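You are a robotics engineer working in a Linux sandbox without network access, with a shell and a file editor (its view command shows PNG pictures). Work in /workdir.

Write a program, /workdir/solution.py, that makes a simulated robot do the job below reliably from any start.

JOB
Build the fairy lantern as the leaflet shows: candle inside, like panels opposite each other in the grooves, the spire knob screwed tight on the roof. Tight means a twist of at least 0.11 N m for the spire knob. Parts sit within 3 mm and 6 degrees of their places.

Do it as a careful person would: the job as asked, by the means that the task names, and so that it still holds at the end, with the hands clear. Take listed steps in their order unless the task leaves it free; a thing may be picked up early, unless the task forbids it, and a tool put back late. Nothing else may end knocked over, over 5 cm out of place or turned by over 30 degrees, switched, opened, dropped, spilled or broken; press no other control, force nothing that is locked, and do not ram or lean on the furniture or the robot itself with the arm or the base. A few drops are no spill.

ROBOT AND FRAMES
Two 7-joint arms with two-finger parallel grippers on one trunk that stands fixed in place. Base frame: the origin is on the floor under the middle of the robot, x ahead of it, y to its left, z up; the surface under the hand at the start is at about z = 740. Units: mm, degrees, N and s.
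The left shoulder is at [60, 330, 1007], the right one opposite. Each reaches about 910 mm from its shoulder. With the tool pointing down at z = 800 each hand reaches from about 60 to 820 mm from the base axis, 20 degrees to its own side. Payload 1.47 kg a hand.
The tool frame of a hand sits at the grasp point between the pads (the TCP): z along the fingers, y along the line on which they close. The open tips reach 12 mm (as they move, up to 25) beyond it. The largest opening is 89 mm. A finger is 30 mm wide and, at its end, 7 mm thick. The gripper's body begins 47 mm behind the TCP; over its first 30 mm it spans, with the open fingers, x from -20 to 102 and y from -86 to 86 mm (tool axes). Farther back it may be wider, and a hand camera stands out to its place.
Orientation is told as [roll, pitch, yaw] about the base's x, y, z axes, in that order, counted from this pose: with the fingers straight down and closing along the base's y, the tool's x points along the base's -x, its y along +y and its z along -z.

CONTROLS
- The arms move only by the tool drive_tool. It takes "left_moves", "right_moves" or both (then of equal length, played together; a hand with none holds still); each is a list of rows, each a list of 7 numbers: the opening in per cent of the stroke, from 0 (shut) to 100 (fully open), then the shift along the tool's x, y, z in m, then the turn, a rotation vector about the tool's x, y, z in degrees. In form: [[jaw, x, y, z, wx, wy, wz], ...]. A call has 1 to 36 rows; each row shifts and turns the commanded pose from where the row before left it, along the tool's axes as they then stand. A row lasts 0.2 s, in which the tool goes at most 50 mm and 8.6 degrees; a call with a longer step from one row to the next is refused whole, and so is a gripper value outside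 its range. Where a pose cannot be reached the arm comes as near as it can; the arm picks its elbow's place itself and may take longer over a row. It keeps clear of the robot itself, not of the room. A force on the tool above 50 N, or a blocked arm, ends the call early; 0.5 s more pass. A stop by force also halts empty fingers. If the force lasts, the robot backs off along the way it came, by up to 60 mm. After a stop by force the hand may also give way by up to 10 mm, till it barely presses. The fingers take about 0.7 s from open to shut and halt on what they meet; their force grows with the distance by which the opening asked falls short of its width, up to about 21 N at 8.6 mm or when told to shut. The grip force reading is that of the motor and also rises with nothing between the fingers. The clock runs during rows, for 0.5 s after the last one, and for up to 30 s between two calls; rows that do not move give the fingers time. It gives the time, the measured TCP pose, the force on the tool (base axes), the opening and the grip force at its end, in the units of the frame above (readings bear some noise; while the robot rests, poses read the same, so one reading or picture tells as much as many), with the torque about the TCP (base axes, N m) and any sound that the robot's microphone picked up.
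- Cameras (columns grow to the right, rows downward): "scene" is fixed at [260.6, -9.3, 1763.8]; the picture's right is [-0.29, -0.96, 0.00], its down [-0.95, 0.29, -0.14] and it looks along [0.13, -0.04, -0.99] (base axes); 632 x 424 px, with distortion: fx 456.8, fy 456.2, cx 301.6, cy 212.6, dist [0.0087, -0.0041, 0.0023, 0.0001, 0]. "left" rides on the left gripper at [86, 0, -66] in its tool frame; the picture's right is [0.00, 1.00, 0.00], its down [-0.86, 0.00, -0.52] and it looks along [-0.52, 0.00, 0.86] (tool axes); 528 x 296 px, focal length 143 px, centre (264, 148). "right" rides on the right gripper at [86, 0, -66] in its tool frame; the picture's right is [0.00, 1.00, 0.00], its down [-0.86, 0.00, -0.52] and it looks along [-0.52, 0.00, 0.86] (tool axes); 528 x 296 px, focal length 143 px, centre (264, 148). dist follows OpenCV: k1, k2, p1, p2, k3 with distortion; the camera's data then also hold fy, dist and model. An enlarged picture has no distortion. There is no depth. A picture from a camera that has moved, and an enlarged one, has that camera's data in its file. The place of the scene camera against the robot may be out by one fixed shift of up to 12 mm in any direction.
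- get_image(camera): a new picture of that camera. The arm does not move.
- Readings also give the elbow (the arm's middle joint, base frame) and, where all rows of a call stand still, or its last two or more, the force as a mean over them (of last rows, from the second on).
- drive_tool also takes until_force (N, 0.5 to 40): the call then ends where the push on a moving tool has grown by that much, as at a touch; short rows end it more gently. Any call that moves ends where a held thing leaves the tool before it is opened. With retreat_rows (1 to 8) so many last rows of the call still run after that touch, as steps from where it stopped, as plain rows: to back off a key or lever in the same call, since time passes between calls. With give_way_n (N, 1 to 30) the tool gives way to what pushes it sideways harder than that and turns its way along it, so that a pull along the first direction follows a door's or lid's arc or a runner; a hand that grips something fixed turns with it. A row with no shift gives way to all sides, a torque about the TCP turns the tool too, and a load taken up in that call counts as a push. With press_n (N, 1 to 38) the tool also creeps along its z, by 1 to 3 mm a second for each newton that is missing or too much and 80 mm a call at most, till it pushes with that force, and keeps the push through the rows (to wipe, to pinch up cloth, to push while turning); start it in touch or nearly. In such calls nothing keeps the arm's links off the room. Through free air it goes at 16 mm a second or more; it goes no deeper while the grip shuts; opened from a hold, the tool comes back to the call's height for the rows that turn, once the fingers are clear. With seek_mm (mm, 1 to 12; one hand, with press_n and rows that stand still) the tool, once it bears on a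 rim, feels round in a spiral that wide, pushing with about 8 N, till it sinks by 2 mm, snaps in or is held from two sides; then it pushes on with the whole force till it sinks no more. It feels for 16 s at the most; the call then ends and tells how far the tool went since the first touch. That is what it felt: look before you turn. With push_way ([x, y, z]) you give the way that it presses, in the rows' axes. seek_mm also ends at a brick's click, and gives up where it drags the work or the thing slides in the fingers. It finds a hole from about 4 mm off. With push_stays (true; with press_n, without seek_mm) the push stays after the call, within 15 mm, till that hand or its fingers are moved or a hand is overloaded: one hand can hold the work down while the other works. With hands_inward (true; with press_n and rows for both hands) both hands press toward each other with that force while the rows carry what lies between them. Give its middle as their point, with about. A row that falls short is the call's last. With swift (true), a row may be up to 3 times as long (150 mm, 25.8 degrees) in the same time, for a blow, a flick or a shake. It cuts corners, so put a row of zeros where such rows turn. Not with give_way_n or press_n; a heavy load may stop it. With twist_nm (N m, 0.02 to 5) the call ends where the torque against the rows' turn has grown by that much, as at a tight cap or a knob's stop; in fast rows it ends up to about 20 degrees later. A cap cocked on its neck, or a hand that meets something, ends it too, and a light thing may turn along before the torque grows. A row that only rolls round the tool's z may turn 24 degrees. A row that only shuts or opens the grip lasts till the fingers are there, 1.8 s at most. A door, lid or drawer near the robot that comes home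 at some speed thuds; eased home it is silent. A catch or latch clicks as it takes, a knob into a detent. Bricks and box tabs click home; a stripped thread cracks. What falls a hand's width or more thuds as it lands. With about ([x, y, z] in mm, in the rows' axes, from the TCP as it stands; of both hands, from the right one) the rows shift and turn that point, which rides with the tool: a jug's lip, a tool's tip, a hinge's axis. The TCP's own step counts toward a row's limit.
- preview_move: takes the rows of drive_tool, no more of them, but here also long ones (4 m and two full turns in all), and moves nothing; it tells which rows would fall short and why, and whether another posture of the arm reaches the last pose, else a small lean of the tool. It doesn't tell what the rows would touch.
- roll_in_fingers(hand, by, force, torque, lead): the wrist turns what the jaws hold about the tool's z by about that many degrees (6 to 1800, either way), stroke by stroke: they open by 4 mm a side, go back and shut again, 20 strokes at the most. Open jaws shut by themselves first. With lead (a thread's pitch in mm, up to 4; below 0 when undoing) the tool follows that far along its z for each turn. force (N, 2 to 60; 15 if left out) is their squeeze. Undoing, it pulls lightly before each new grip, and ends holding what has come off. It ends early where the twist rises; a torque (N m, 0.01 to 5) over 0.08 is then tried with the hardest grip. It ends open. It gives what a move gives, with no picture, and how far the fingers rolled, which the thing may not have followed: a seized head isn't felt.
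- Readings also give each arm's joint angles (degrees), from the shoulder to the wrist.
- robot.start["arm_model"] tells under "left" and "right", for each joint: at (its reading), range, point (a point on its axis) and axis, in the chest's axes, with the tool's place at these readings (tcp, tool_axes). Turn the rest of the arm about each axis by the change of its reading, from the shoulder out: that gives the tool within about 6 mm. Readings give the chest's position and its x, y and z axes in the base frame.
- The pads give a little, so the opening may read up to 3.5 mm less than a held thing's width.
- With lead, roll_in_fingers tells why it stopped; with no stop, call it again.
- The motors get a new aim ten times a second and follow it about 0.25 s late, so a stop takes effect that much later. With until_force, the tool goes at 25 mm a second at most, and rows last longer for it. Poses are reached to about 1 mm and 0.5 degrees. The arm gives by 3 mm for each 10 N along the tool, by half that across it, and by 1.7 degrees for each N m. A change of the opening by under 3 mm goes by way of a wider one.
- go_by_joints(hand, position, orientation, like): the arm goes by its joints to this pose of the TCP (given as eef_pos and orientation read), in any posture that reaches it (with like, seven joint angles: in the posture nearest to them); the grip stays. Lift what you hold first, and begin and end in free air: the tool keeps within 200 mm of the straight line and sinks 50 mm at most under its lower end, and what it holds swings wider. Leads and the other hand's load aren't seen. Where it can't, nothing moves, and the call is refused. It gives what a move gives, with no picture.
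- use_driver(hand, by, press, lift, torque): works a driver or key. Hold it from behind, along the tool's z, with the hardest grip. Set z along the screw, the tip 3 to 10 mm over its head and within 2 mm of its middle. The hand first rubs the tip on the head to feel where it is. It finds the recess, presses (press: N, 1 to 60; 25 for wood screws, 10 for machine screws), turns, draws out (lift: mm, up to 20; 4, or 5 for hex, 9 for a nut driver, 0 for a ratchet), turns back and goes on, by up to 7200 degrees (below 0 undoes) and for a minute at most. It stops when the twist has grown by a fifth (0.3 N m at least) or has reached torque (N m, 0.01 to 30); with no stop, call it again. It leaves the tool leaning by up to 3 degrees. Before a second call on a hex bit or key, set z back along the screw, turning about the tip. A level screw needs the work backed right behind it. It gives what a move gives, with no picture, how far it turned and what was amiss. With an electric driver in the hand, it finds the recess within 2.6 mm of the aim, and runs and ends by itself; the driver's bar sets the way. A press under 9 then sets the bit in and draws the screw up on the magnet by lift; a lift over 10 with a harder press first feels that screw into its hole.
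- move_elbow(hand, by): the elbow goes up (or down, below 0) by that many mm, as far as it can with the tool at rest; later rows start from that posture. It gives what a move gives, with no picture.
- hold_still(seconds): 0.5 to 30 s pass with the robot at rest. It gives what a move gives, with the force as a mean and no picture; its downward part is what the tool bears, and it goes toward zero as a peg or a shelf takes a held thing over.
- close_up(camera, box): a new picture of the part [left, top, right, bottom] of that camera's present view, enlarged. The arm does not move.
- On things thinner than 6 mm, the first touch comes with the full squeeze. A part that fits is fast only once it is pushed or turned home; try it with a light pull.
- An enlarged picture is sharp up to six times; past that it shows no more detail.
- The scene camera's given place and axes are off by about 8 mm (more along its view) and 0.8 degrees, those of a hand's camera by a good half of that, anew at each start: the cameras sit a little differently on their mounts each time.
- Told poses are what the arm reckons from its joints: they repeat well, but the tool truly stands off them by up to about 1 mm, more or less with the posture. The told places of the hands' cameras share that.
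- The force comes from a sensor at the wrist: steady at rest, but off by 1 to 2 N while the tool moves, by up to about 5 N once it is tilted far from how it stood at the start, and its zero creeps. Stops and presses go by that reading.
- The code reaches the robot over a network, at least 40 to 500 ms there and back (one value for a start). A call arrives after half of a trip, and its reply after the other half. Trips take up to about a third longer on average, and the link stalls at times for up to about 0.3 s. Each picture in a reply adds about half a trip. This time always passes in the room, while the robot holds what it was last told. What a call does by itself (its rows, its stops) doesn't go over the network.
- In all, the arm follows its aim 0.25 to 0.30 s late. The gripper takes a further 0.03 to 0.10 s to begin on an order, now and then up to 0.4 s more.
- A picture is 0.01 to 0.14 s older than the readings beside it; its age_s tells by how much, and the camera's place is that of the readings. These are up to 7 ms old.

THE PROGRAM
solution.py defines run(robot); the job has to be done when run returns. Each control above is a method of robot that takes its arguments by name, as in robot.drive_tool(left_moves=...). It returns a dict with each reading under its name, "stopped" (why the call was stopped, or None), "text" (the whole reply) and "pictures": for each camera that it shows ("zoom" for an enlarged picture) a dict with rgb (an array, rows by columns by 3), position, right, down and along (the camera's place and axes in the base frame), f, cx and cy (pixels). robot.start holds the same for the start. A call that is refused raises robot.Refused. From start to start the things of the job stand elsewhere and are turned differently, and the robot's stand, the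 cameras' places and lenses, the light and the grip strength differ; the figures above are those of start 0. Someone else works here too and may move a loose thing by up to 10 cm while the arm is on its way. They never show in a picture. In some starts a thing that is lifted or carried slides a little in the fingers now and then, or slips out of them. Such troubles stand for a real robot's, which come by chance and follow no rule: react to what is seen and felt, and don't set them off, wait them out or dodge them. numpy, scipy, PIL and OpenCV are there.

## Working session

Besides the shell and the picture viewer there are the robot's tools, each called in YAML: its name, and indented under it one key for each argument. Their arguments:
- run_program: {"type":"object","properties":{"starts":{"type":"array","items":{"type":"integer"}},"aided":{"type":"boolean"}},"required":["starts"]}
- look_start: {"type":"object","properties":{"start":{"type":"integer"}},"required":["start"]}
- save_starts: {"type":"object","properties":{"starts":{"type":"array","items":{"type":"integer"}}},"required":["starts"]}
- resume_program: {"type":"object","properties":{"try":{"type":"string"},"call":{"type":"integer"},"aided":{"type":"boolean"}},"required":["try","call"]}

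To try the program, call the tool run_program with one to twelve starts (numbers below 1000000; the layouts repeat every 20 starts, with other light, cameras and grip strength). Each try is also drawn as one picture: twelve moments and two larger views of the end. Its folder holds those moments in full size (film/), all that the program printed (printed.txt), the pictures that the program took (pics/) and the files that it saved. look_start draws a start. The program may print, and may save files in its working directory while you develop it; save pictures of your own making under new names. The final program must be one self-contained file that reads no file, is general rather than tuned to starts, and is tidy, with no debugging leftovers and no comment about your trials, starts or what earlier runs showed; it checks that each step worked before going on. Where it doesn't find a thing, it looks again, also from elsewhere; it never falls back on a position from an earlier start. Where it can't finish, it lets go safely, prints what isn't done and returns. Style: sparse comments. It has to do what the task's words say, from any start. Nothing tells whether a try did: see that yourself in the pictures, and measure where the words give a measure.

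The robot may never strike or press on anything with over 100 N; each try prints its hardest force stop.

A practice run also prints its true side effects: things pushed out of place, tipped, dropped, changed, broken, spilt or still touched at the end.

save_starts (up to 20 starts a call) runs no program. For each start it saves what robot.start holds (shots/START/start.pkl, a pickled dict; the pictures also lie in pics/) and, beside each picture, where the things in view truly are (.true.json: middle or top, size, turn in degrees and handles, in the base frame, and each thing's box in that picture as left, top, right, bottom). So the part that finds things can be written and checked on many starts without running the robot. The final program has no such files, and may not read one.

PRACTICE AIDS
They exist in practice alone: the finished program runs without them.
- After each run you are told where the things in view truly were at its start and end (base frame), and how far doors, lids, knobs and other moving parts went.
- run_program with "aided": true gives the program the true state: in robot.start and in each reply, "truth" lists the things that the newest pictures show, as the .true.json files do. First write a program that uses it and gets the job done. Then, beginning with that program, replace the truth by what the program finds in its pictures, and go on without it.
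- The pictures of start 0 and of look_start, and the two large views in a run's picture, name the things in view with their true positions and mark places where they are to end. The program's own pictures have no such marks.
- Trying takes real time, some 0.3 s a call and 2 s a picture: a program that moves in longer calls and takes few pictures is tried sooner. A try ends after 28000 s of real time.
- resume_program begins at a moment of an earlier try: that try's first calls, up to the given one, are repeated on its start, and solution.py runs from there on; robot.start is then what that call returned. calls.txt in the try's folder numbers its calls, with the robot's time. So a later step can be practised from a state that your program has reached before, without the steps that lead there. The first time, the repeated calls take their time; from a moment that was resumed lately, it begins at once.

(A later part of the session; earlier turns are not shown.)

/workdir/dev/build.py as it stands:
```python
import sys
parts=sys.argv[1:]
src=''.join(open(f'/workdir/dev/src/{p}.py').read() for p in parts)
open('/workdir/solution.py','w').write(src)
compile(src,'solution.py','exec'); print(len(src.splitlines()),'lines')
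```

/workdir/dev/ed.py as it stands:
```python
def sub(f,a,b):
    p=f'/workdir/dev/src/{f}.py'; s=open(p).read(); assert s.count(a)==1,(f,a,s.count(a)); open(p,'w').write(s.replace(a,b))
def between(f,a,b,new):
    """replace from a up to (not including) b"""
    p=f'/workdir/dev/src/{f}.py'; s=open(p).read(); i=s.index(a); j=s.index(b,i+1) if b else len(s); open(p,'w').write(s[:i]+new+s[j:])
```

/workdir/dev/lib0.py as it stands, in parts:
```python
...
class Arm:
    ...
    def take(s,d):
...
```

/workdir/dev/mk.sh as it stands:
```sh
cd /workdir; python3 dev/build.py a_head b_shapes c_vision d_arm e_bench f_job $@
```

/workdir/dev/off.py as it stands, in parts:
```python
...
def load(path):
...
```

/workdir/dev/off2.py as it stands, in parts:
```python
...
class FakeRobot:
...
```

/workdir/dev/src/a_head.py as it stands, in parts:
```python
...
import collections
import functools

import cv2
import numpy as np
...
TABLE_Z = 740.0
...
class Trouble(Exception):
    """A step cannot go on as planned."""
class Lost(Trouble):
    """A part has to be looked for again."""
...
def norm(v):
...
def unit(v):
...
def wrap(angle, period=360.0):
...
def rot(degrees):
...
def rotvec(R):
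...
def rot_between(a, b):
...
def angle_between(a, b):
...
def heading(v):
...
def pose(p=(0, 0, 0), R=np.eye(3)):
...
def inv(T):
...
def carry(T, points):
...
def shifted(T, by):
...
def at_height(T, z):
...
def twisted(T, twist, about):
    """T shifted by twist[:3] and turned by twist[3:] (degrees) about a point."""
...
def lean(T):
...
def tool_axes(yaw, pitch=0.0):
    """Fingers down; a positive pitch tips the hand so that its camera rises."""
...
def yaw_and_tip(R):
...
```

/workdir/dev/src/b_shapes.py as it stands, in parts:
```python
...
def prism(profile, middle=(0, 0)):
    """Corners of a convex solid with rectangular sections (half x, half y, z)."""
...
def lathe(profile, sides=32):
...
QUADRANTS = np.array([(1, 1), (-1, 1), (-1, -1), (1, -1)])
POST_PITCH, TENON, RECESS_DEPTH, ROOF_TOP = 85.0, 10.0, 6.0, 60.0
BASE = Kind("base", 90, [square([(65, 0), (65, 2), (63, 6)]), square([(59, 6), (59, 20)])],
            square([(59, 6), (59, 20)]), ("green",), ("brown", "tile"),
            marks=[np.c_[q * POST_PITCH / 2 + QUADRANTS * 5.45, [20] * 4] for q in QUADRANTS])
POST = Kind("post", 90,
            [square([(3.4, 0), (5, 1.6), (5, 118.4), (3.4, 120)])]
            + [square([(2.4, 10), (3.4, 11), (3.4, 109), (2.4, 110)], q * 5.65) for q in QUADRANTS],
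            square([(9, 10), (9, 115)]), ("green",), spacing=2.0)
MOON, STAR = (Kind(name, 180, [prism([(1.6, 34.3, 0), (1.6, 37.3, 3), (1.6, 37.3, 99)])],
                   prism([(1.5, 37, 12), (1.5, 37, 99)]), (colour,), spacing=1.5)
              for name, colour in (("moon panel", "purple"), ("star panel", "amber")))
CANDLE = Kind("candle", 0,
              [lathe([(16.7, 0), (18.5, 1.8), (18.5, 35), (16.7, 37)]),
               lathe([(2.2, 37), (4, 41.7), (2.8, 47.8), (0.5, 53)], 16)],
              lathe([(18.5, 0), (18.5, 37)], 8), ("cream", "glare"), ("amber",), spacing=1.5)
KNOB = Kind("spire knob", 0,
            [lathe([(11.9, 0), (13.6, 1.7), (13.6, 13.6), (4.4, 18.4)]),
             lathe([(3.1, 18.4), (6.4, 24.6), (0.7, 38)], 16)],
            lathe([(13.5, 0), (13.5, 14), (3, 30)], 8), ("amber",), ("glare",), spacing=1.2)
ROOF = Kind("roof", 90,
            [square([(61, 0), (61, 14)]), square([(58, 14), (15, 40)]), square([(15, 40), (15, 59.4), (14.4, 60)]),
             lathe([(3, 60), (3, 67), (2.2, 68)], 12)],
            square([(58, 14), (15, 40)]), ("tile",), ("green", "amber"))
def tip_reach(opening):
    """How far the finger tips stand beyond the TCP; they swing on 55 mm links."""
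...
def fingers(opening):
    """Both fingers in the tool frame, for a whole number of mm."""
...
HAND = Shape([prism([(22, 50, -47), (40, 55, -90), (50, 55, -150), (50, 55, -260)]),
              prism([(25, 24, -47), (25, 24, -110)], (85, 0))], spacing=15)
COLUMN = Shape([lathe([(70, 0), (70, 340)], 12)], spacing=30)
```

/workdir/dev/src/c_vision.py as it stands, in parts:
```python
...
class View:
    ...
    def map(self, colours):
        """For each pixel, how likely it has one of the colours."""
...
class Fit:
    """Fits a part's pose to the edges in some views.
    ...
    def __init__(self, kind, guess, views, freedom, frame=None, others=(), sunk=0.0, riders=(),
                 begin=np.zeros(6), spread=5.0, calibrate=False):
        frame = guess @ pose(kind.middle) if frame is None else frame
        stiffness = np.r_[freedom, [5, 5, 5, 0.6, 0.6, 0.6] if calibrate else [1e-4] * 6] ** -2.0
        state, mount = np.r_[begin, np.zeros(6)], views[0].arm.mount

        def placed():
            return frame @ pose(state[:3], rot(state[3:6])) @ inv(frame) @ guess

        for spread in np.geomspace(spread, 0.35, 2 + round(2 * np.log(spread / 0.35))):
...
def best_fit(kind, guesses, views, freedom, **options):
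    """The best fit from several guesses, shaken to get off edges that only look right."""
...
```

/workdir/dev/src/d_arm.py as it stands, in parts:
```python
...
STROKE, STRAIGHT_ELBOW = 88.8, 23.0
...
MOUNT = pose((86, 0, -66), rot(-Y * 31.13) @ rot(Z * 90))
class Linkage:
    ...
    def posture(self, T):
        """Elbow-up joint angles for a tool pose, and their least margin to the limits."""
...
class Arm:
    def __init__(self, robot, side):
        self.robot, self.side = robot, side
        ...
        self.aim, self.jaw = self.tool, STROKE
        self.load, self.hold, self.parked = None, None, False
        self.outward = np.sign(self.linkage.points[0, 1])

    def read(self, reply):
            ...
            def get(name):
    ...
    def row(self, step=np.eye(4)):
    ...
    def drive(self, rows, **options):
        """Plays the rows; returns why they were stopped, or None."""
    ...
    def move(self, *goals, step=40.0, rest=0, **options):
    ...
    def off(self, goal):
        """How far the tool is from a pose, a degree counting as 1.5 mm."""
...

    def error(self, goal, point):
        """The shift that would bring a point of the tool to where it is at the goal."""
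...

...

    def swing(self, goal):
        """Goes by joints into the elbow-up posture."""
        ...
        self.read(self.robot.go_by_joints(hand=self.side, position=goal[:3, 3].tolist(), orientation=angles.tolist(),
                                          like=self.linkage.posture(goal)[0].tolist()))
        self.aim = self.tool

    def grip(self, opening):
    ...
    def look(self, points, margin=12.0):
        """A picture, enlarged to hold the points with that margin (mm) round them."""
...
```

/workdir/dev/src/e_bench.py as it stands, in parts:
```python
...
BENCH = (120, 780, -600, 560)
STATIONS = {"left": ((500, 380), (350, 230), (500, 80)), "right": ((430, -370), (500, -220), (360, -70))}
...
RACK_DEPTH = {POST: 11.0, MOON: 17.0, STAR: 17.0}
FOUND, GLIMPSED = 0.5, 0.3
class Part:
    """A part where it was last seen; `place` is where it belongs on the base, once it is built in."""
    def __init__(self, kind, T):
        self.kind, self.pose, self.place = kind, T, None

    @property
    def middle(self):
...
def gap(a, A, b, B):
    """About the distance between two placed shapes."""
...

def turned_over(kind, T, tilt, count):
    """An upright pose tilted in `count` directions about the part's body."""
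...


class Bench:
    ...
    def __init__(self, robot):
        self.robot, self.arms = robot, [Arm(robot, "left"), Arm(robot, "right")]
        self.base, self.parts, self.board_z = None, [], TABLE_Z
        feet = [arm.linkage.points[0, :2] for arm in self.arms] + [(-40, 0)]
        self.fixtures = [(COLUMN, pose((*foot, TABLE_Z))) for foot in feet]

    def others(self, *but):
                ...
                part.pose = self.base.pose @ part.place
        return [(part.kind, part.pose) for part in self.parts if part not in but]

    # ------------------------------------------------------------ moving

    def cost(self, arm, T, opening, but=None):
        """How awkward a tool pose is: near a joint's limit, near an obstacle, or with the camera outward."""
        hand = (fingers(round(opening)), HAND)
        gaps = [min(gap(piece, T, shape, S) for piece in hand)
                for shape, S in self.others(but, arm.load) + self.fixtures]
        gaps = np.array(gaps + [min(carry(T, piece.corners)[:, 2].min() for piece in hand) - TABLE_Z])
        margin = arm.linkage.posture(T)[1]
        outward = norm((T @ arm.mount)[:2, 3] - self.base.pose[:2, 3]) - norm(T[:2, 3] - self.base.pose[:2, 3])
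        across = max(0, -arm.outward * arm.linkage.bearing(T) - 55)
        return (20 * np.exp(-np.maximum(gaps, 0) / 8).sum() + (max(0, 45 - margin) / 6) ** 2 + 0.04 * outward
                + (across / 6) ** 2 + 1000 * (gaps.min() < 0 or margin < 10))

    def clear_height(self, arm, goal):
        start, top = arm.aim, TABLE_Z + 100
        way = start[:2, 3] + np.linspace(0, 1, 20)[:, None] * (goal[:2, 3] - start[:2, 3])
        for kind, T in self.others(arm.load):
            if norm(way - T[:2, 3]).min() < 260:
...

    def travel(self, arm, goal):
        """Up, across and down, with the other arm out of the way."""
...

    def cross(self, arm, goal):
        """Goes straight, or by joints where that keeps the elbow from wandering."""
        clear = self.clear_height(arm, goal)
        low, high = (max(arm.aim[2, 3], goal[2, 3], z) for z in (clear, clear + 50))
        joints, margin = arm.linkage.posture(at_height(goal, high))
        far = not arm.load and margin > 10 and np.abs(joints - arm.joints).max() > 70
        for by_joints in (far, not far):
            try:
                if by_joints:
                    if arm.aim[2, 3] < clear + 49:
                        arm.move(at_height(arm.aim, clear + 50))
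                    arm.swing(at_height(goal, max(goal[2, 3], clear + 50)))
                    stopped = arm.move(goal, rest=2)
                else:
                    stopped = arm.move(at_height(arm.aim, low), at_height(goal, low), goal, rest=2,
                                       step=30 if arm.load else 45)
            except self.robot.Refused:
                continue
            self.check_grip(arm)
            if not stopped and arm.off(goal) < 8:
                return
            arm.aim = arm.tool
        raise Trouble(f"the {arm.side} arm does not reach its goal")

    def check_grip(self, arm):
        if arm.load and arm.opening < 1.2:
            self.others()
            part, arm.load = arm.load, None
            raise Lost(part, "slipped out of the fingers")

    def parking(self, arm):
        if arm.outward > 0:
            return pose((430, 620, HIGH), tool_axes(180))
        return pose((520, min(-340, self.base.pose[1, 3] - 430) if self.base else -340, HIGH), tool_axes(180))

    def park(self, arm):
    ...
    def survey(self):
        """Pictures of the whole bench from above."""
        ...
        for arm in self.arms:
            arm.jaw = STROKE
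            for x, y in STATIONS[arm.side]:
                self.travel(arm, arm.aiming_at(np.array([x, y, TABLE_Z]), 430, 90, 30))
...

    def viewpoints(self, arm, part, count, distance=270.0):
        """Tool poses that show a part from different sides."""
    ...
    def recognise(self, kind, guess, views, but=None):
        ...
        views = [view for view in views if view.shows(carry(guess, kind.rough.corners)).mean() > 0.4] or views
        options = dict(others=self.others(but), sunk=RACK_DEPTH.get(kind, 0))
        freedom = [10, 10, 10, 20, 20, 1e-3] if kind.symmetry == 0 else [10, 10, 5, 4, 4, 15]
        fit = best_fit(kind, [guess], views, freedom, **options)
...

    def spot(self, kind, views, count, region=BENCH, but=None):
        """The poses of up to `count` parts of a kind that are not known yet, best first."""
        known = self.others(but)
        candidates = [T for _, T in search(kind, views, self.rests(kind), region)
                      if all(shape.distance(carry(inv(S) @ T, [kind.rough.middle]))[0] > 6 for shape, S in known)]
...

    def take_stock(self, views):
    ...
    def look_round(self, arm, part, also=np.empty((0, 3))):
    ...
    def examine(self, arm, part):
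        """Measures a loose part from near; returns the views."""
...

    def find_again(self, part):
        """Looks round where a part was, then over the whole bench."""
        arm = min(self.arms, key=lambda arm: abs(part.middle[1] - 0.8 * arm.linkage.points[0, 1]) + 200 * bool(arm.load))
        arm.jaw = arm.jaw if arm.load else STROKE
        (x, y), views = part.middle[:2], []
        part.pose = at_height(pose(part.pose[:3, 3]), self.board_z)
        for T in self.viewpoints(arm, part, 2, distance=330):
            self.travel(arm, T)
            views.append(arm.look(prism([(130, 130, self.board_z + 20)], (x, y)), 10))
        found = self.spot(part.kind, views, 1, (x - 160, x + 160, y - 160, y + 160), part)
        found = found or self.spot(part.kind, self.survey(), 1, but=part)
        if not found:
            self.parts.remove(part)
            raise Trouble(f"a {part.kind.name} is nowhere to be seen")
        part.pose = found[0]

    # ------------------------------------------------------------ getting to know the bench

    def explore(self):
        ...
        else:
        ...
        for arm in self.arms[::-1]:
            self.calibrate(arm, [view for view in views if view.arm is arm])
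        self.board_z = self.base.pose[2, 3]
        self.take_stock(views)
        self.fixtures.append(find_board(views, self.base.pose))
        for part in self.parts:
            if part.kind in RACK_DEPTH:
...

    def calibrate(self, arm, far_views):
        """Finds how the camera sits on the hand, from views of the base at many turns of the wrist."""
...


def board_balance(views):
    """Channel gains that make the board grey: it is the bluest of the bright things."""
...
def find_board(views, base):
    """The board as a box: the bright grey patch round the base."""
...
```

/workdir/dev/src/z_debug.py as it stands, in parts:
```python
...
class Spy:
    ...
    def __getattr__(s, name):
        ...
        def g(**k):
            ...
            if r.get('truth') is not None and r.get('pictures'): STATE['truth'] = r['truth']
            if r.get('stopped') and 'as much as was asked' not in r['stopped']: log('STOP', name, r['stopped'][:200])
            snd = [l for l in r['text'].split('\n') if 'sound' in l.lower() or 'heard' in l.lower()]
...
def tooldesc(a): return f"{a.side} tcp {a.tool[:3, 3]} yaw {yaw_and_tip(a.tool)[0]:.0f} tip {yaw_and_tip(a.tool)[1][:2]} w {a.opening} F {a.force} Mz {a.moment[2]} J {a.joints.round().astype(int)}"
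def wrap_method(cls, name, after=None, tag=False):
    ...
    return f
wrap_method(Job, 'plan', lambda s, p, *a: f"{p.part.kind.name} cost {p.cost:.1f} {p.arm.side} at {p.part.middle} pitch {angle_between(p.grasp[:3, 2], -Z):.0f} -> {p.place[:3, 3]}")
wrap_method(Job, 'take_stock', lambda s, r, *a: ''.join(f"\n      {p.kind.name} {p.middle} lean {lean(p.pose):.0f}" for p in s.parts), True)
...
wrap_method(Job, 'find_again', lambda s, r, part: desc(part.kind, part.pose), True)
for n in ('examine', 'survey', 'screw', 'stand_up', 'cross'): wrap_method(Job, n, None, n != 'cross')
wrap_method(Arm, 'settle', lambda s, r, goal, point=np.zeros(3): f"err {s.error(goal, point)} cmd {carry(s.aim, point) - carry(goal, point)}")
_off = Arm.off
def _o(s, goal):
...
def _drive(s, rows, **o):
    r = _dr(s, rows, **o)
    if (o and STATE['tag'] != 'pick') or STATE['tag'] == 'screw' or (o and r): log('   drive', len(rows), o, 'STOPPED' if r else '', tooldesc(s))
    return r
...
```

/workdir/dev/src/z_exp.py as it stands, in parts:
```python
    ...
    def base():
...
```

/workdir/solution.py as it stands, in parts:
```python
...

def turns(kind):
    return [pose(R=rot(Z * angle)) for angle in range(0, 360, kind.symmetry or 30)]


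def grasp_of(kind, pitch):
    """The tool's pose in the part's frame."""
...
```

```bash
cd /workdir; grep -h "^\[.*\] pick" runs/011*/log.txt | grep -o " w [0-9.]*" | sort -k2 -n | uniq -c | tr '\n' ';'; cat > /tmp/e1.py <<'EOF'
exec(open('/workdir/dev/ed.py').read())
# ---- arm
between('d_arm','    def error(self, goal, point):','    def swing(self, goal):','''    def feel(self, goal, force=6.0):
        """Goes straight toward a pose until the tool touches something; returns whether it did."""
        start, way = self.aim, unit(goal[:3, 3] - self.aim[:3, 3])
        touched = self.move(shifted(start, goal[:3, 3] - start[:3, 3]), step=5, until_force=force)
        if touched:
            self.aim = shifted(start, way * (way @ (self.tool[:3, 3] - start[:3, 3])))
        return bool(touched)

    def seek(self):
        """Presses down and feels round for the hole."""
        self.drive([self.row()] * 2, press_n=6, seek_mm=3, push_way=(-self.aim[2, :3]).tolist())
        self.aim = self.tool

''')
sub('d_arm','''like=self.linkage.posture(goal)[0].tolist()))
        self.aim = self.tool''','''like=self.linkage.posture(goal)[0].tolist()))
        self.aim = goal if self.off(goal) < 4 else self.tool''')
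# ---- vision
sub('c_vision','[5, 5, 5, 0.6, 0.6, 0.6]','[5, 5, 5, 0.35, 0.35, 0.35]')
# ---- shapes
sub('b_shapes','lathe([(70, 0), (70, 340)], 12)','lathe([(64, 0), (64, 340)], 16)')
# ---- bench
sub('e_bench','''        self.kind, self.pose, self.place = kind, T, None
''','''        self.kind, self.pose, self.place, self.origin = kind, T, None, T
''')
sub('e_bench','''        self.base, self.parts, self.board_z = None, [], TABLE_Z
''','''        self.base, self.parts, self.board, self.board_z = None, [], None, TABLE_Z
''')
sub('e_bench','''        return [(part.kind, part.pose) for part in self.parts if part not in but]
''','''        return [(part.kind, part.pose) for part in self.parts if part not in but]

    def setting(self, kind, part, T):
        """What hides a loose part at a pose, and what moves with it, as options of a fit."""
        built = [other for other in self.parts if other.place is not None and kind is BASE]
        return dict(others=self.others(part, *built), riders=[(other.kind, other.place) for other in built],
                    sunk=RACK_DEPTH.get(kind, 0) * (lean(T) < 45))
''')
between('e_bench','    def cost(self, arm, T, opening, but=None):','    def clear_height','''    def cost(self, arm, T, opening, but=None):
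        """How awkward a tool pose is: near a joint's limit or an obstacle, behind the board, or the camera outward."""
        hand = (fingers(round(opening)), HAND)
        corners = carry(T, np.vstack([piece.corners for piece in hand]))
        gaps = [min(gap(piece, T, shape, S) for piece in hand)
                for shape, S in self.others(but, arm.load) + self.fixtures]
        gaps = np.array(gaps + [corners[:, 2].min() - TABLE_Z])
        margin = arm.linkage.posture(T)[1] if gaps.min() > 0 else 0
        outward = norm((T @ arm.mount)[:2, 3] - self.base.pose[:2, 3]) - norm(T[:2, 3] - self.base.pose[:2, 3])
        across = max(0, -arm.outward * arm.linkage.bearing(T) - 55)
        back = carry(self.board[1], self.board[0].corners)[:, 0].max() if self.board else BENCH[1]
        behind = max(0, (corners[:, 0] - back - 0.3 * (corners[:, 2] - TABLE_Z)).max())
        return (20 * np.exp(-np.maximum(gaps, 0) / 8).sum() + (max(0, 45 - margin) / 6) ** 2 + 0.04 * outward
                + (across / 6) ** 2 + (behind / 8) ** 2 + 1000 * (margin < 10))

''')
between('e_bench','    def cross(self, arm, goal):','    def parking','''    def cross(self, arm, goal):
        """Goes straight, or by joints where that keeps the elbow from wandering."""
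        clear = self.clear_height(arm, goal)

        def above(T, room=0):
            return at_height(T, max(T[2, 3], clear + room))

        joints, margin = arm.linkage.posture(above(goal, 50))
        far = not arm.load and margin > 10 and np.abs(joints - arm.joints).max() > 70
        for by_joints in (far, not far):
            try:
                if by_joints:
                    if arm.aim[2, 3] < clear + 49:
                        arm.move(above(arm.aim, 50))
                    arm.swing(above(goal, 50))
                    stopped = arm.move(goal, rest=2)
                else:
                    stopped = arm.move(above(arm.aim), above(goal), goal, rest=2, step=30 if arm.load else 45)
            except self.robot.Refused:
                continue
            self.check_grip(arm)
            if not stopped and arm.off(goal) < 8:
                return
            arm.aim = arm.tool
        raise Trouble(f"the {arm.side} arm does not reach its goal")

    def check_grip(self, arm):
        if arm.load and arm.opening < max(1.2, arm.width - 6):
            self.others()
            part, arm.load = arm.load, None
            raise Lost(part, "slipped out of the fingers")

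''')
sub('d_arm','self.load, self.hold, self.parked = None, None, False','self.load, self.hold, self.width, self.parked = None, None, 0.0, False')
sub('e_bench','''        options = dict(others=self.others(but), sunk=RACK_DEPTH.get(kind, 0))
''','''        options = self.setting(kind, but, guess)
''')
sub('e_bench','''        known = self.others(but)
''','''        known = self.setting(kind, but, np.eye(4))["others"]
''')
between('e_bench','    def find_again(self, part):','    # ------------------------------------------------------------ getting','''    def find_again(self, part):
        """Looks round where a part was, then over the whole bench."""
        arm = min(self.arms, key=lambda arm: abs(part.middle[1] - 0.8 * arm.linkage.points[0, 1]) + 400 * bool(arm.load))
        arm.jaw = arm.jaw if arm.load else STROKE
        (x, y), views = part.middle[:2], []
        part.pose = pose((x, y, self.board_z), rot(Z * heading(part.pose[:3, 0])))
        for T in self.viewpoints(arm, part, 2, distance=330):
            self.travel(arm, T)
            views.append(arm.look(prism([(130, 130, self.board_z + 20)], (x, y)), 10))
        found = self.spot(part.kind, views, 1, (x - 160, x + 160, y - 160, y + 160), part)
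        found = found or self.spot(part.kind, self.survey(), 1, but=part)
        if not found:
            if part is not self.base:
                self.parts.remove(part)
            raise Trouble(f"a {part.kind.name} is nowhere to be seen")
        part.pose = max((found[0] @ turn for turn in turns(part.kind)), key=lambda T: T[:3, 0] @ part.pose[:3, 0])

''')
sub('e_bench','''            arm.jaw = STROKE
            for x, y in STATIONS''','''            arm.jaw = arm.jaw if arm.load else STROKE
            for x, y in STATIONS''')
sub('e_bench','''def turned_over(''','''def turns(kind):
    return [pose(R=rot(Z * angle)) for angle in range(0, 360, kind.symmetry or 30)]


def turned_over(''')
sub('e_bench','''            self.calibrate(arm, [view for view in views if view.arm is arm])
''','''            self.calibrate(arm)
''')
sub('e_bench','''        self.fixtures.append(find_board(views, self.base.pose))
''','''        self.board = find_board(views, self.base.pose)
        self.fixtures.append(self.board)
''')
between('e_bench','    def calibrate(self, arm, far_views):','def board_balance','''    def calibrate(self, arm):
        """Finds how the camera sits on the hand, from views of the base at many turns of the wrist."""
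        for _ in range(3):
            top, views = carry(self.base.pose, Z * BASE.height), []
            bearing = arm.linkage.bearing(pose(top))
            for turn, pitch, distance, aside in ((45, 0, 220, 0), (135, 0, 200, 110), (135, 0, 200, -110),
                                                 (130, 0, 85, 0), (130, 30, 140, 0), (230, 30, 140, 0),
                                                 (225, 0, 220, 0), (310, 0, 85, 0)):
                R = tool_axes(bearing + arm.outward * turn, pitch)
                self.travel(arm, pose(top + R @ (0, aside, -distance), R))
                views.append(arm.look(self.base.corners, 20))
            level = pose(self.base.pose[:3, 3], rot(Z * wrap(heading(self.base.pose[:3, 0]), 90)))
            arm.mount = MOUNT
            fit = Fit(BASE, level, views, [20, 20, 10, 0.1, 0.1, 10], spread=7, calibrate=True)
            if fit.scores.min() > FOUND:
                self.base.pose = fit.pose
                return
            arm.mount = MOUNT
            self.find_again(self.base)
        raise Trouble(f"the {arm.side} camera does not show the base well")


''')
EOF
python3 /tmp/e1.py
cat > dev/src/f_job.py <<'EOF'


# ---------------------------------------------------------------- the job

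# The places on the base, in the leaflet's order.
STEPS = {
    CANDLE: [pose(Z * (BASE.height - RECESS_DEPTH))],
    POST: [pose((*q * POST_PITCH / 2, BASE.height - TENON)) for q in QUADRANTS],
    MOON: [pose((side * POST_PITCH / 2, 0, BASE.height)) for side in (1, -1)],
    STAR: [pose((0, side * POST_PITCH / 2, BASE.height), rot(Z * 90)) for side in (1, -1)],
    ROOF: [pose(Z * POST.height)],
    KNOB: [pose(Z * (POST.height + ROOF_TOP))],
}

# A part is gripped at `height` on its axis, `depth` beyond the TCP. It meets its place `entry` mm above it
# and is taken as home within `slack`, which allows for a slide in the fingers.
Handling = collections.namedtuple("Handling", "height depth width entry slack")
HANDLING = {
    CANDLE: Handling(22, 14, 37, RECESS_DEPTH, 7),
    POST: Handling(88, 10, 18, TENON, 6),
    MOON: Handling(84, 10, 3.2, 110, 8),
    STAR: Handling(84, 10, 3.2, 110, 8),
    ROOF: Handling(50, 16, 30, TENON, 6),
    KNOB: Handling(7.5, 19, 27, 8, 12),
}
STANDOFF = pose(-Z * 70)
THREAD, LEAD, STROKE_TURN = 6.0, 1.0, 300
TIGHT, TIGHT_ENOUGH = 0.16, 0.13

# With no place, the part is only set down where it is easier to take.
Plan = collections.namedtuple("Plan", "cost arm part pitch grasp place")


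def grasp_of(kind, pitch):
    """The tool's pose in the part's frame; the finger tips stay above what the part is to stand on."""
    handling, R = HANDLING[kind], tool_axes(90 if kind.symmetry else 0, pitch)
    sin, cos = abs(R[2, 0]), abs(R[2, 2])
    hang = 18 * sin + (tip_reach(handling.width) - handling.depth) * cos + 1.5
    return pose(Z * max(handling.height, hang + RECESS_DEPTH * (kind is CANDLE)) - handling.depth * R[:, 2], R)


def squared(part):
    """A part's pose; that of a round one is turned so that its y axis is level."""
    if part.kind.symmetry:
        return part.pose
    axis = part.pose[:3, 2] if lean(part.pose) > 8 else Z
    return pose(part.middle - axis * part.kind.middle[2], rot_between(Z, axis) @ rot(Z * heading(axis)))


def misplacement(kind, T, place):
    """How far a pose is from a place, in mm at its middle and in degrees."""
    between = inv(place) @ T
    yaw = wrap(heading(between[:3, 0]), kind.symmetry) if kind.symmetry else 0.0
    return norm(carry(between, kind.middle) - kind.middle), np.hypot(lean(between), yaw)


class Job(Bench):

    def __init__(self, robot):
        super().__init__(robot)
        self.current, self.failures = None, collections.Counter()

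    def vacant(self, kind):
        return [place for place in STEPS[kind] if not any(part.place is place for part in self.parts)]

    def loose(self, kind):
        """The parts of a kind that are not built in; those that are in the way on the base come first."""
        parts = [part for part in self.parts if part.kind is kind and part.place is None]
        return [part for part in parts if norm(part.middle[:2] - self.base.pose[:2, 3]) < 75] or parts

    # ------------------------------------------------------------ planning

    def pick_cost(self, arm, part, T):
        opening = HANDLING[part.kind].width + 20
        cost = self.cost(arm, T, opening, part) + 40 * abs(T[2, 1])
        return cost + (cost < 1000 and 0.3 * self.cost(arm, T @ STANDOFF, opening, part))

    def put_cost(self, arm, part, T):
        handling = HANDLING[part.kind]
        cost = self.cost(arm, shifted(T, Z * (handling.entry + 12)), handling.width + 20, part)
        return cost + (cost < 1000 and 0.3 * self.cost(arm, T @ STANDOFF, handling.width + 20, part))

    def plan(self, parts, places):
        """The easiest way to fill the hardest of the places."""
        kind, best = parts[0].kind, [Plan(1000, *[None] * 5)] * len(places)
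        for pitch in (0, 15, -15, 30, -30, 50, -50, 70, 80, 90, -90):
            if all(plan.cost < abs(pitch) / 3 + 3 for plan in best):
                break
            grasps = [turn @ grasp_of(kind, pitch) for turn in turns(kind)]
            for arm in self.arms:
                picks = [(self.pick_cost(arm, part, squared(part) @ grasp) + 10 * self.failures[arm, part, pitch] ** 2,
                          part, grasp) for part in parts for grasp in grasps]
                cost, part, grasp = min(picks, key=lambda pick: pick[0])
                for k, place in enumerate(places if cost < 1000 else ()):
                    puts = [(60, None)] if kind.symmetry == 0 or lean(part.pose) > 45 else []
                    if pitch == 0 or (kind is not KNOB and abs(pitch) < 90):
                        puts += [(self.put_cost(arm, part, self.base.pose @ place @ other), place) for other in grasps]
                    for put, target in puts:
                        total = cost + put + abs(pitch) / 3 + arm.parked
                        if total < best[k].cost:
                            best[k] = Plan(total, arm, part, pitch, grasp, target)
        hardest = max(best, key=lambda plan: plan.cost)
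        if hardest.arm is None:
            raise Trouble(f"no hand can take a {kind.name} to its place")
        return hardest

    # ------------------------------------------------------------ picking

    def fetch(self, kind):
        """Picks up a loose part and leaves the plan for it in `current`."""
        if not self.loose(kind):
            self.take_stock(self.survey())
        if not self.loose(kind):
            raise Trouble(f"a {kind.name} is nowhere to be seen")
        plan = self.current = self.plan(self.loose(kind), self.vacant(kind))
        views = self.examine(plan.arm, plan.part)
        plan = self.current = self.plan([plan.part], self.vacant(kind) if plan.place is None else [plan.place])
        self.pick(plan.arm, plan.part, plan.grasp, views)

    def pick(self, arm, part, grasp, views):
        kind, width = part.kind, HANDLING[part.kind].width
        part.pose, arm.jaw = squared(part), width + 20
        self.travel(arm, part.pose @ grasp @ STANDOFF)
        fit = Fit(kind, part.pose, views + [arm.look(part.corners)], [2, 2, 2, 2, 2, 2 if kind.symmetry else 1e-3],
                  spread=1.5, **self.setting(kind, part, part.pose))
        if fit.scores[-1] < GLIMPSED:
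            raise Lost(part, "is not where it was")
        part.pose = part.origin = fit.pose
        goal = part.pose @ grasp
        arm.move(goal @ pose(-Z * 60))
        if arm.feel(goal):
            arm.move(arm.aim @ STANDOFF, step=15)
            raise Lost(part, "was in the fingers' way")
        arm.grip(0)
        if not width - 2.2 < arm.opening < width + 2:
            self.let_go(arm)
            raise Lost(part, "was not gripped well")
        error = inv(arm.tool) @ goal
        arm.load, arm.width = part, arm.opening
        arm.hold = pose(error[:3, 3] * (1, 0, 1), rot(rotvec(error) * Y)) @ inv(grasp)
        arm.move(shifted(arm.aim, 30 * (part.pose[:3, 2] if lean(part.pose) < 8 else Z)), step=8)
        self.check_grip(arm)

    def let_go(self, arm):
        self.others()
        arm.load = None
        arm.grip(min(STROKE, arm.opening + 20))
        arm.move(arm.aim @ STANDOFF, step=15)

    # ------------------------------------------------------------ putting

    def track_base(self, views):
        guess, freedom = at_height(self.base.pose, self.board_z), [3, 3, 0.5, 0.01, 0.01, 3]
        options = self.setting(BASE, self.base, guess)
        fit = Fit(BASE, guess, views, freedom, spread=1.5, **options)
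        if fit.score < 0.55:
            fit = max(fit, best_fit(BASE, [guess], views, freedom, **options), key=lambda fit: fit.score)
        if fit.score < 0.4:
            raise Lost(self.base, "is not where it was")
        self.base.pose = fit.pose

    def track_load(self, arm, view, pushed):
        """Sees whether the part has slid down in the fingers, or turned in them when it was pushed."""
        part = arm.load
        options = dict(frame=arm.tool @ pose(Z * HANDLING[part.kind].depth), others=self.others(part), spread=1.2)
        held, *slid = (Fit(part.kind, shifted(part.pose, -Z * drop), [view],
                           [0.3, 0.3, 1.0 if drop else 0.4, 0.2, 3 if pushed else 0.4, 0.3], **options)
                       for drop in (0, 3, 6, 9))
        slid = max(slid, key=lambda fit: fit.score)
        arm.hold = inv(arm.tool) @ (slid if slid.score > held.score + (0.08 if pushed else 0.03) else held).pose

    def put(self, arm, place):
        """Lowers the held part into its place and keeps hold of it."""
        part, handling = arm.load, HANDLING[arm.load.kind]
        if part.kind is KNOB:
            yaw = self.stroke_start(arm) - yaw_and_tip(self.base.pose @ place @ inv(arm.hold))[0]
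            turned = place @ pose(R=rot(Z * yaw))
        else:
            turned = min((place @ turn for turn in turns(part.kind)),
                         key=lambda T: self.put_cost(arm, part, self.base.pose @ T @ inv(arm.hold)))

        def goal(height):
            return shifted(self.base.pose @ turned @ inv(arm.hold), Z * height)

        def short():
            self.check_grip(arm)
            return arm.tool[2, 3] - goal(0)[2, 3]

        hover = handling.entry + 14
        self.travel(arm, goal(hover))
        for attempt in range(3):
            self.others()
            view = arm.look(np.vstack([part.corners, self.base.corners]))
            self.track_load(arm, view, pushed=attempt > 0)
            self.track_base([view])
            arm.move(goal(hover - 6), step=15, rest=1)
            arm.feel(goal(-6))
            if part.kind in (CANDLE, POST, ROOF) and 3.5 < short() < hover:
                arm.seek()
            if short() < handling.slack:
                return
            arm.move(at_height(arm.aim, goal(hover)[2, 3]), step=10, rest=3)
            arm.aim = arm.tool if arm.off(arm.aim) > 1.5 else arm.aim
        raise Trouble(f"a {part.kind.name} does not go into its place")

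    def inspect(self, arm, part, place):
        """Counts a part as built in only once it is seen in its place."""
        kind, part.pose = part.kind, self.base.pose @ place
        views = self.look_round(arm, part, self.base.corners)
        self.track_base(views)
        home, turning = self.base.pose @ place, np.array([1, 1, 1, 1, 1, 1 if kind.symmetry else 1e-3])
        options = dict(others=self.others(part), sunk=max(0.0, BASE.height - place[2, 3]))
        there = Fit(kind, home, views, (0.7, 0.7, 0.4, 1, 1, 1) * turning, spread=1.5, **options)
        free = best_fit(kind, [home], views, (3, 3, 5, 4, 4, 4) * turning, **options)
        fit = there if there.score > free.score - 0.08 else free
        if fit.score < FOUND:
            raise Lost(part, "is not in its place")
        part.pose = fit.pose
        distance, angle = misplacement(kind, fit.pose, home)
        if distance > 2.8 or angle > 5.5:
            raise Trouble(f"a {kind.name} sits {distance:.1f} mm and {angle:.1f} degrees off")
        part.place = place

    def free_spots(self, part):
        """Poses for a part on the board round the base: upright if it is round, or as it lay."""
        attitudes = [part.origin[:3, :3]] + [np.eye(3)] * (part.kind.symmetry == 0)
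        obstacles = self.others(part) + [fixture for fixture in self.fixtures if fixture is not self.board]
        for bearing, radius in itertools.product(range(0, 360, 45), (130, 190)):
            spot = carry(self.base.pose, rot(Z * bearing) @ X * radius)
            patch = prism([(part.kind.radius, part.kind.radius, self.board_z - 5)], spot)
            if self.board[0].distance(carry(inv(self.board[1]), patch)).max() < 0:
                for R, yaw in itertools.product(attitudes, range(0, 360, 45)):
                    R = rot(Z * yaw) @ R
                    T = pose(spot - R @ part.kind.middle * (1, 1, 0) - Z * (part.kind.corners @ R[2]).min(), R)
                    if all(gap(part.kind, T, *obstacle) > 25 for obstacle in obstacles):
                        yield T

    def set_down(self, arm, spots):
        part = arm.load
        spot = min(spots, default=part.origin,
                   key=lambda T: self.cost(arm, T @ inv(arm.hold), arm.width + 20, part) + lean(T))
        goal = spot @ inv(arm.hold)
        self.travel(arm, shifted(goal, Z * 30))
        arm.feel(shifted(goal, -Z * 6), force=4)
        self.let_go(arm)

    # ------------------------------------------------------------ screwing

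    def stroke_start(self, arm):
        return arm.linkage.bearing(self.base.pose) + STROKE_TURN / 2 + 180 * arm.outward

    def twist(self, arm):
        arm.drive([arm.row()] * 3)
        return arm.moment[2]

    def stroke(self, arm, at):
        """Turns the knob through the poses at(degrees), slowly where it resists; returns whether it got tight."""
        zero, turned, twists = self.twist(arm), 0, [0.0]
        while turned < STROKE_TURN:
            if len(twists) > 3 and max(twists[-3:]) < 0.04 or turned == 0:
                if not arm.move(*map(at, np.linspace(turned, STROKE_TURN, 14)[1:]), twist_nm=0.06):
                    return False
                turned, twists = (yaw_and_tip(at(0))[0] - yaw_and_tip(arm.tool)[0] + 20) % 360 - 20, [0.0]
            self.check_grip(arm)
            turned += 4
            arm.move(at(turned))
            twists.append(self.twist(arm) - zero)
            if twists[-1] > TIGHT or min(twists[-4:]) > TIGHT_ENOUGH:
                arm.move(at(turned - 6))
                return True
        return False

    def screw(self, arm):
        """Turns the knob down, stroke by stroke, until it is tight."""
        knob, grasp, start = arm.load, inv(arm.hold), self.stroke_start(arm)
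        *axis, seat = (self.base.pose @ STEPS[KNOB][0])[:3, 3]
        height = (arm.aim @ arm.hold)[2, 3]

        def at(turn):
            T = pose((*axis, max(height - LEAD * turn / 360, seat - 0.5))) @ grasp
            return twisted(T, np.r_[0, 0, 0, Z * (start - turn - yaw_and_tip(T)[0])], np.r_[axis, 0])

        for done in range(1, 13):
            if self.stroke(arm, at):
                return self.let_go(arm)
            self.check_grip(arm)
            height, grasp = seat + THREAD - done * LEAD * STROKE_TURN / 360, grasp_of(KNOB, 0)
            arm.grip(HANDLING[KNOB].width + 14)
            arm.move(at(0), rest=1)
            arm.grip(0)
        self.let_go(arm)
        raise Lost(knob, "does not get tight")

    # ------------------------------------------------------------ the whole

    def step(self, kind):
        if not any(arm.load for arm in self.arms):
            self.fetch(kind)
        arm, part, place = self.current.arm, self.current.part, self.current.place
        if place is None:
            return self.set_down(arm, self.free_spots(part))
        self.put(arm, place)
        if kind is KNOB:
            self.screw(arm)
        else:
            self.let_go(arm)
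        self.inspect(arm, part, place)

    def build(self):
        self.explore()
        for kind, places in STEPS.items():
            missing = None
            for _ in range(len(places) + 6):
                try:
                    if missing:
                        part, missing = missing, None
                        self.find_again(part)
                    self.step(kind)
                except Trouble as trouble:
                    print(f"Trying again: {trouble}.")
                    missing = trouble.part if isinstance(trouble, Lost) else None
                    if self.current:
                        self.failures[self.current.arm, self.current.part, self.current.pitch] += 1
                if not self.vacant(kind):
                    break
            else:
                raise Trouble(f"a {kind.name} could not be built in")

    def finish(self):
        for arm in self.arms:
            if arm.load:
                self.set_down(arm, [arm.load.origin])
            if not arm.parked:
                self.park(arm)


def run(robot):
    job = Job(robot)
    try:
        job.build()
        print("The lantern is built.")
    except Trouble as trouble:
        undone = ", ".join(kind.name for kind in STEPS if job.vacant(kind))
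        print(f"Stopped, as {trouble}. Not done: {undone}.")
    job.finish()
EOF
python3 - <<'EOF'
exec(open('/workdir/dev/ed.py').read())
sub('a_head','import functools\n','import functools\nimport itertools\n')
sub('z_debug',"pitch {angle_between(p.grasp[:3, 2], -Z):.0f} -> {p.place[:3, 3]}","pitch {p.pitch} -> {None if p.place is None else p.place[:3, 3]}")
sub('z_debug',"'screw', 'stand_up', 'cross')","'screw', 'set_down', 'cross')")
between('z_debug',"wrap_method(Arm, 'settle'","_off = Arm.off","wrap_method(Job, 'twist', lambda s, r, arm: f'{r:.2f} ' + tooldesc(arm))\n")
sub('z_debug',"or STATE['tag'] == 'screw' or","or")
sub('z_debug',"if r.get('stopped') and 'as much as was asked' not in r['stopped']","if r.get('stopped') and not any(w in r['stopped'] for w in ('as much as was asked', 'it sank and bears', 'torque grew'))")
EOF
sed -i 's/pitch (\\d+)/pitch (-?\\d+)/; s/elif .until_force. in t and t.strip().startswith(.drive.): n+=1/elif "until_force" in t and t.strip().startswith("drive"): n+=1\n        elif "seek_mm" in t: plan+="+s"/' dev/summ.py; cat dev/summ.py | tail -8; sh dev/mk.sh z_debug
```

```text
     13  w 3.1;     10  w 3.2;      1  w 3.3;      2  w 17.9;      7  w 18.0;      1  w 18.1;      4  w 18.3;      9  w 18.4;      1  w 18.5;      1  w 26.7;      3  w 30.0;      1  w 36.0;      2  w 36.3;      1  w 36.4;      2  w 36.7;      1  w 36.8;            if line: print('  ',line); line=''
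            print('  ',l[:230])
        elif t.startswith('plan'):
            m=re.match(r'plan (.*) cost (\S+) (\w+) at .* pitch (-?\d+)',t); plan=f"{m[1].split()[0]}/{m[3][0]}{'/p'+m[4] if m[4]!='0' else ''}/c{float(m[2]):.0f}"; n=0
        elif "until_force" in t and t.strip().startswith("drive"): n+=1
        elif "seek_mm" in t: plan+="+s"
        elif t.startswith('put'): line+=f" {plan} x{n} dz{t.split()[2]};"
    print('  ',line, L[-2][:12])
1395 lines
```

```bash
cd /workdir; cat >> dev/off2.py <<'EOF'
def job_from(run, idx=-1):
    V=views(run); n=int(run.split('start')[1])%20; J=Job(FakeRobot(n))
    J.parts=[Part(k,T) for k,T,placed,held in V[idx].parts]; J.base=J.parts[0]; J.board_z=J.base.pose[2,3]
    for v in V[:6]:
        w=[u for u in V if u.arm.side==v.arm.side][-1]; v.arm.mount=w.arm.mount; v.arm.balance=w.arm.balance
    J.board=find_board(V[:6],J.base.pose); J.fixtures.append(J.board)
    return J,V
EOF
cat > /tmp/t1.py <<'EOF'
exec(open('/workdir/dev/off2.py').read())
for run in ('011_start106','011_start112','011_start116'):
    J,V=job_from(run,17)
    J.take_stock(V[:6]) if len(J.parts)<3 else 0
    print(run,[(p.kind.name,p.middle,round(lean(p.pose))) for p in J.parts if p.kind.symmetry==0])
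    for kind in (CANDLE,KNOB):
        t=time.time()
        try:
            p=J.plan(J.loose(kind),J.vacant(kind)); print(kind.name,round(p.cost,1),p.arm.side,p.pitch,p.place is not None,p.grasp[:3,3],round(time.time()-t,1))
            t=time.time(); S=list(J.free_spots(p.part)); hold=inv(p.grasp)
            c=[J.cost(p.arm,T@p.grasp,57,p.part)+lean(T) for T in S]; i=np.argmin(c); print('   spots',len(S),round(c[i],1),S[i][:3,3],lean(S[i]),round(time.time()-t,1))
        except Trouble as e: print(e)
EOF
python3 /tmp/t1.py
```

```text
011_start106 [('spire knob', array([208.5, 143.5, 765.7]), 33), ('candle', array([174.5, 218.7, 760.4]), 91)]
candle 123.8 right -90 False [-14.    0.   25.5] 0.7
   spots 37 1097.3 [260.7 -49.4 750.1] 0.0 0.3
spire knob 45.4 right 0 True [ 0.   0.  26.5] 1.4
   spots 48 11.0 [260.7 -49.4 750.1] 0.0 0.4
011_start112 [('spire knob', array([ 651.6, -151.8,  769.7]), 2), ('candle', array([328.6,  99.7, 761.6]), 92)]
candle 38.4 right -50 True [-10.7   0.   36.8] 1.8
   spots 47 1083.7 [ 410.5 -198.9  750.9] 0.0 0.3
spire knob 17.5 right 0 True [ 0.   0.  26.5] 1.5
   spots 48 10.1 [ 410.5 -198.9  750.9] 0.0 0.3
011_start116 [('spire knob', array([ 356.4, -260.3,  763.1]), 35), ('candle', array([327.2, -96.1, 759.9]), 90)]
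candle 39.5 left -50 True [-10.7   0.   36.8] 1.9
   spots 16 1085.2 [ 414.7 -115.2  751.1] 0.0 0.3
spire knob 39.9 left 0 True [ 0.   0.  26.5] 1.0
   spots 32 9.8 [ 414.7 -115.2  751.1] 0.0 0.3
```

```bash
cd /workdir; python3 - <<'EOF'
exec(open('/workdir/dev/ed.py').read())
between('f_job','    def put_cost(self','    def plan(self','''    def put_cost(self, arm, part, T):
        handling = HANDLING[part.kind]
        cost = self.cost(arm, T, handling.width + 20, part)
        return cost + (cost < 1000 and sum(0.3 * self.cost(arm, other, handling.width + 20, part)
                                           for other in (shifted(T, Z * (handling.entry + 14)), T @ STANDOFF)))

''')
EOF
sed -i 's/t=time.time(); S=list/p.part.origin=squared(p.part); t=time.time(); S=list/' /tmp/t1.py; cat >> /tmp/t1.py <<'EOF'
J,V=job_from('011_start100',18)
for kind in STEPS:
    while J.vacant(kind):
        t=time.time(); p=J.plan(J.loose(kind),J.vacant(kind)); p.part.place=p.place; print(kind.name,round(p.cost,1),p.arm.side,p.pitch,p.place[:3,3],round(time.time()-t,1))
EOF
python3 /tmp/t1.py
```

```text
011_start106 [('spire knob', array([208.5, 143.5, 765.7]), 33), ('candle', array([174.5, 218.7, 760.4]), 91)]
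candle 123.8 right -90 False [-14.    0.   25.5] 0.7
   spots 37 95.3 [398.3 -18.5 769.3] 91.10537768351142 0.3
spire knob 46.4 right 0 True [ 0.   0.  26.5] 1.5
   spots 48 11.0 [260.7 -49.4 750.1] 0.0 0.4
011_start112 [('spire knob', array([ 651.6, -151.8,  769.7]), 2), ('candle', array([328.6,  99.7, 761.6]), 92)]
candle 60.1 left 70 True [-13.2   0.   32.7] 1.8
   spots 47 6.5 [ 410.5 -198.9  750.9] 0.0 0.5
spire knob 18.5 right 0 True [ 0.   0.  26.5] 1.5
   spots 48 10.1 [ 410.5 -198.9  750.9] 0.0 0.3
011_start116 [('spire knob', array([ 356.4, -260.3,  763.1]), 35), ('candle', array([327.2, -96.1, 759.9]), 90)]
candle 52.3 left 70 True [-13.2   0.   32.7] 1.9
   spots 16 15.3 [ 414.7 -115.2  751.1] 0.0 0.3
spire knob 41.0 left 0 True [ 0.   0.  26.5] 1.0
   spots 32 9.8 [ 414.7 -115.2  751.1] 0.0 0.4
candle 19.3 left 0 [ 0.  0. 14.] 2.9
post 0.3 left 0 [ 42.5 -42.5  10. ] 0.7
post 0.2 left 0 [42.5 42.5 10. ] 0.6
post 0.4 left 0 [-42.5 -42.5  10. ] 0.4
post 0.7 left 0 [-42.5  42.5  10. ] 0.2
moon panel 8.8 left 0 [-42.5   0.   20. ] 0.5
moon panel 20.6 right 0 [42.5  0.  20. ] 0.8
star panel 10.0 left 0 [  0.  -42.5  20. ] 0.5
star panel 9.9 left 0 [ 0.  42.5 20. ] 0.3
roof 4.6 right 0 [  0.   0. 120.] 0.2
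spire knob 30.4 right 0 [  0.   0. 180.] 2.0
```

```bash
cd /workdir; cat > /tmp/t2.py <<'EOF'
exec(open('/workdir/dev/off2.py').read())
J,V=job_from('011_start100',18)
for kind in (CANDLE,POST):
    while J.vacant(kind):
        p=J.plan(J.loose(kind),J.vacant(kind)); p.part.place=p.place
p=J.plan(J.loose(MOON),J.vacant(MOON)); p.part.place=p.place
part=J.loose(MOON)[0]; print(part.middle, lean(part.pose), part.pose[:3,:3])
for arm in J.arms:
  for pitch in (0,15,30):
    for turn in turns(MOON):
        g=turn@grasp_of(MOON,pitch); T=part.pose@g
        print(arm.side,pitch,round(yaw_and_tip(T)[0]),round(J.pick_cost(arm,part,T),1),np.round(arm.linkage.posture(T)[0]),round(arm.linkage.posture(T)[1]),'put',round(J.put_cost(arm,part,J.base.pose@J.vacant(MOON)[0]@g),1))
print(J.arms[0].linkage.limits.T)
EOF
python3 /tmp/t2.py
```

```text
[327.1 247.2 803.6] 2.4640047084730847 [[ 1.  0. -0.]
 [-0.  1.  0.]
 [ 0. -0.  1.]]
left 0 90 14.8 [ 17. -30.   0. 166.  -1.  41. -72.] 22 put 10.2
left 0 -90 22.8 [ 17. -30.   0. 166.  -1.  41. 108.] 22 put 10.2
left 15 89 21.3 [ 10. -31.  -2. 169.  22.  40. -99.] 19 put 13.3
left 15 -90 11.9 [ 26. -23.   1. 161. -19.  48. 130.] 30 put 16.1
left 30 89 19.2 [   1.  -27.   -4.  167.   41.   47. -124.] 21 put 20.6
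left 30 -90 13.3 [ 34. -13.   2. 154. -29.  60. 146.] 29 put 26.8
right 0 90 30.0 [ 66.  38.  -0.  83.  -3.  58. 158.] 17 put 10.2
right 0 -90 10.4 [ 66.  38.  -0.  83.  -3.  58. -22.] 90 put 10.2
right 15 89 750.9 [ 68.  55.  -0.  53.  -8.  86. 160.] 15 put 15.4
right 15 -90 9.4 [ 64.  30.   0. 102.   7.  35. -31.] 111 put 13.3
right 30 89 2410.6 [ 72.  64.  -4.  37.  -9. 103. 160.] -180 put 26.7
right 30 -90 8.3 [ 61.  26.   5. 113.  33.  15. -56.] 101 put 20.6
[[-175. -116. -175.   23. -175.  -95. -175.]
 [ 175.  118.  175.  181.  175.  178.  175.]]
```

```bash
cd /workdir; sh dev/mk.sh z_debug
```

```text
1396 lines
```

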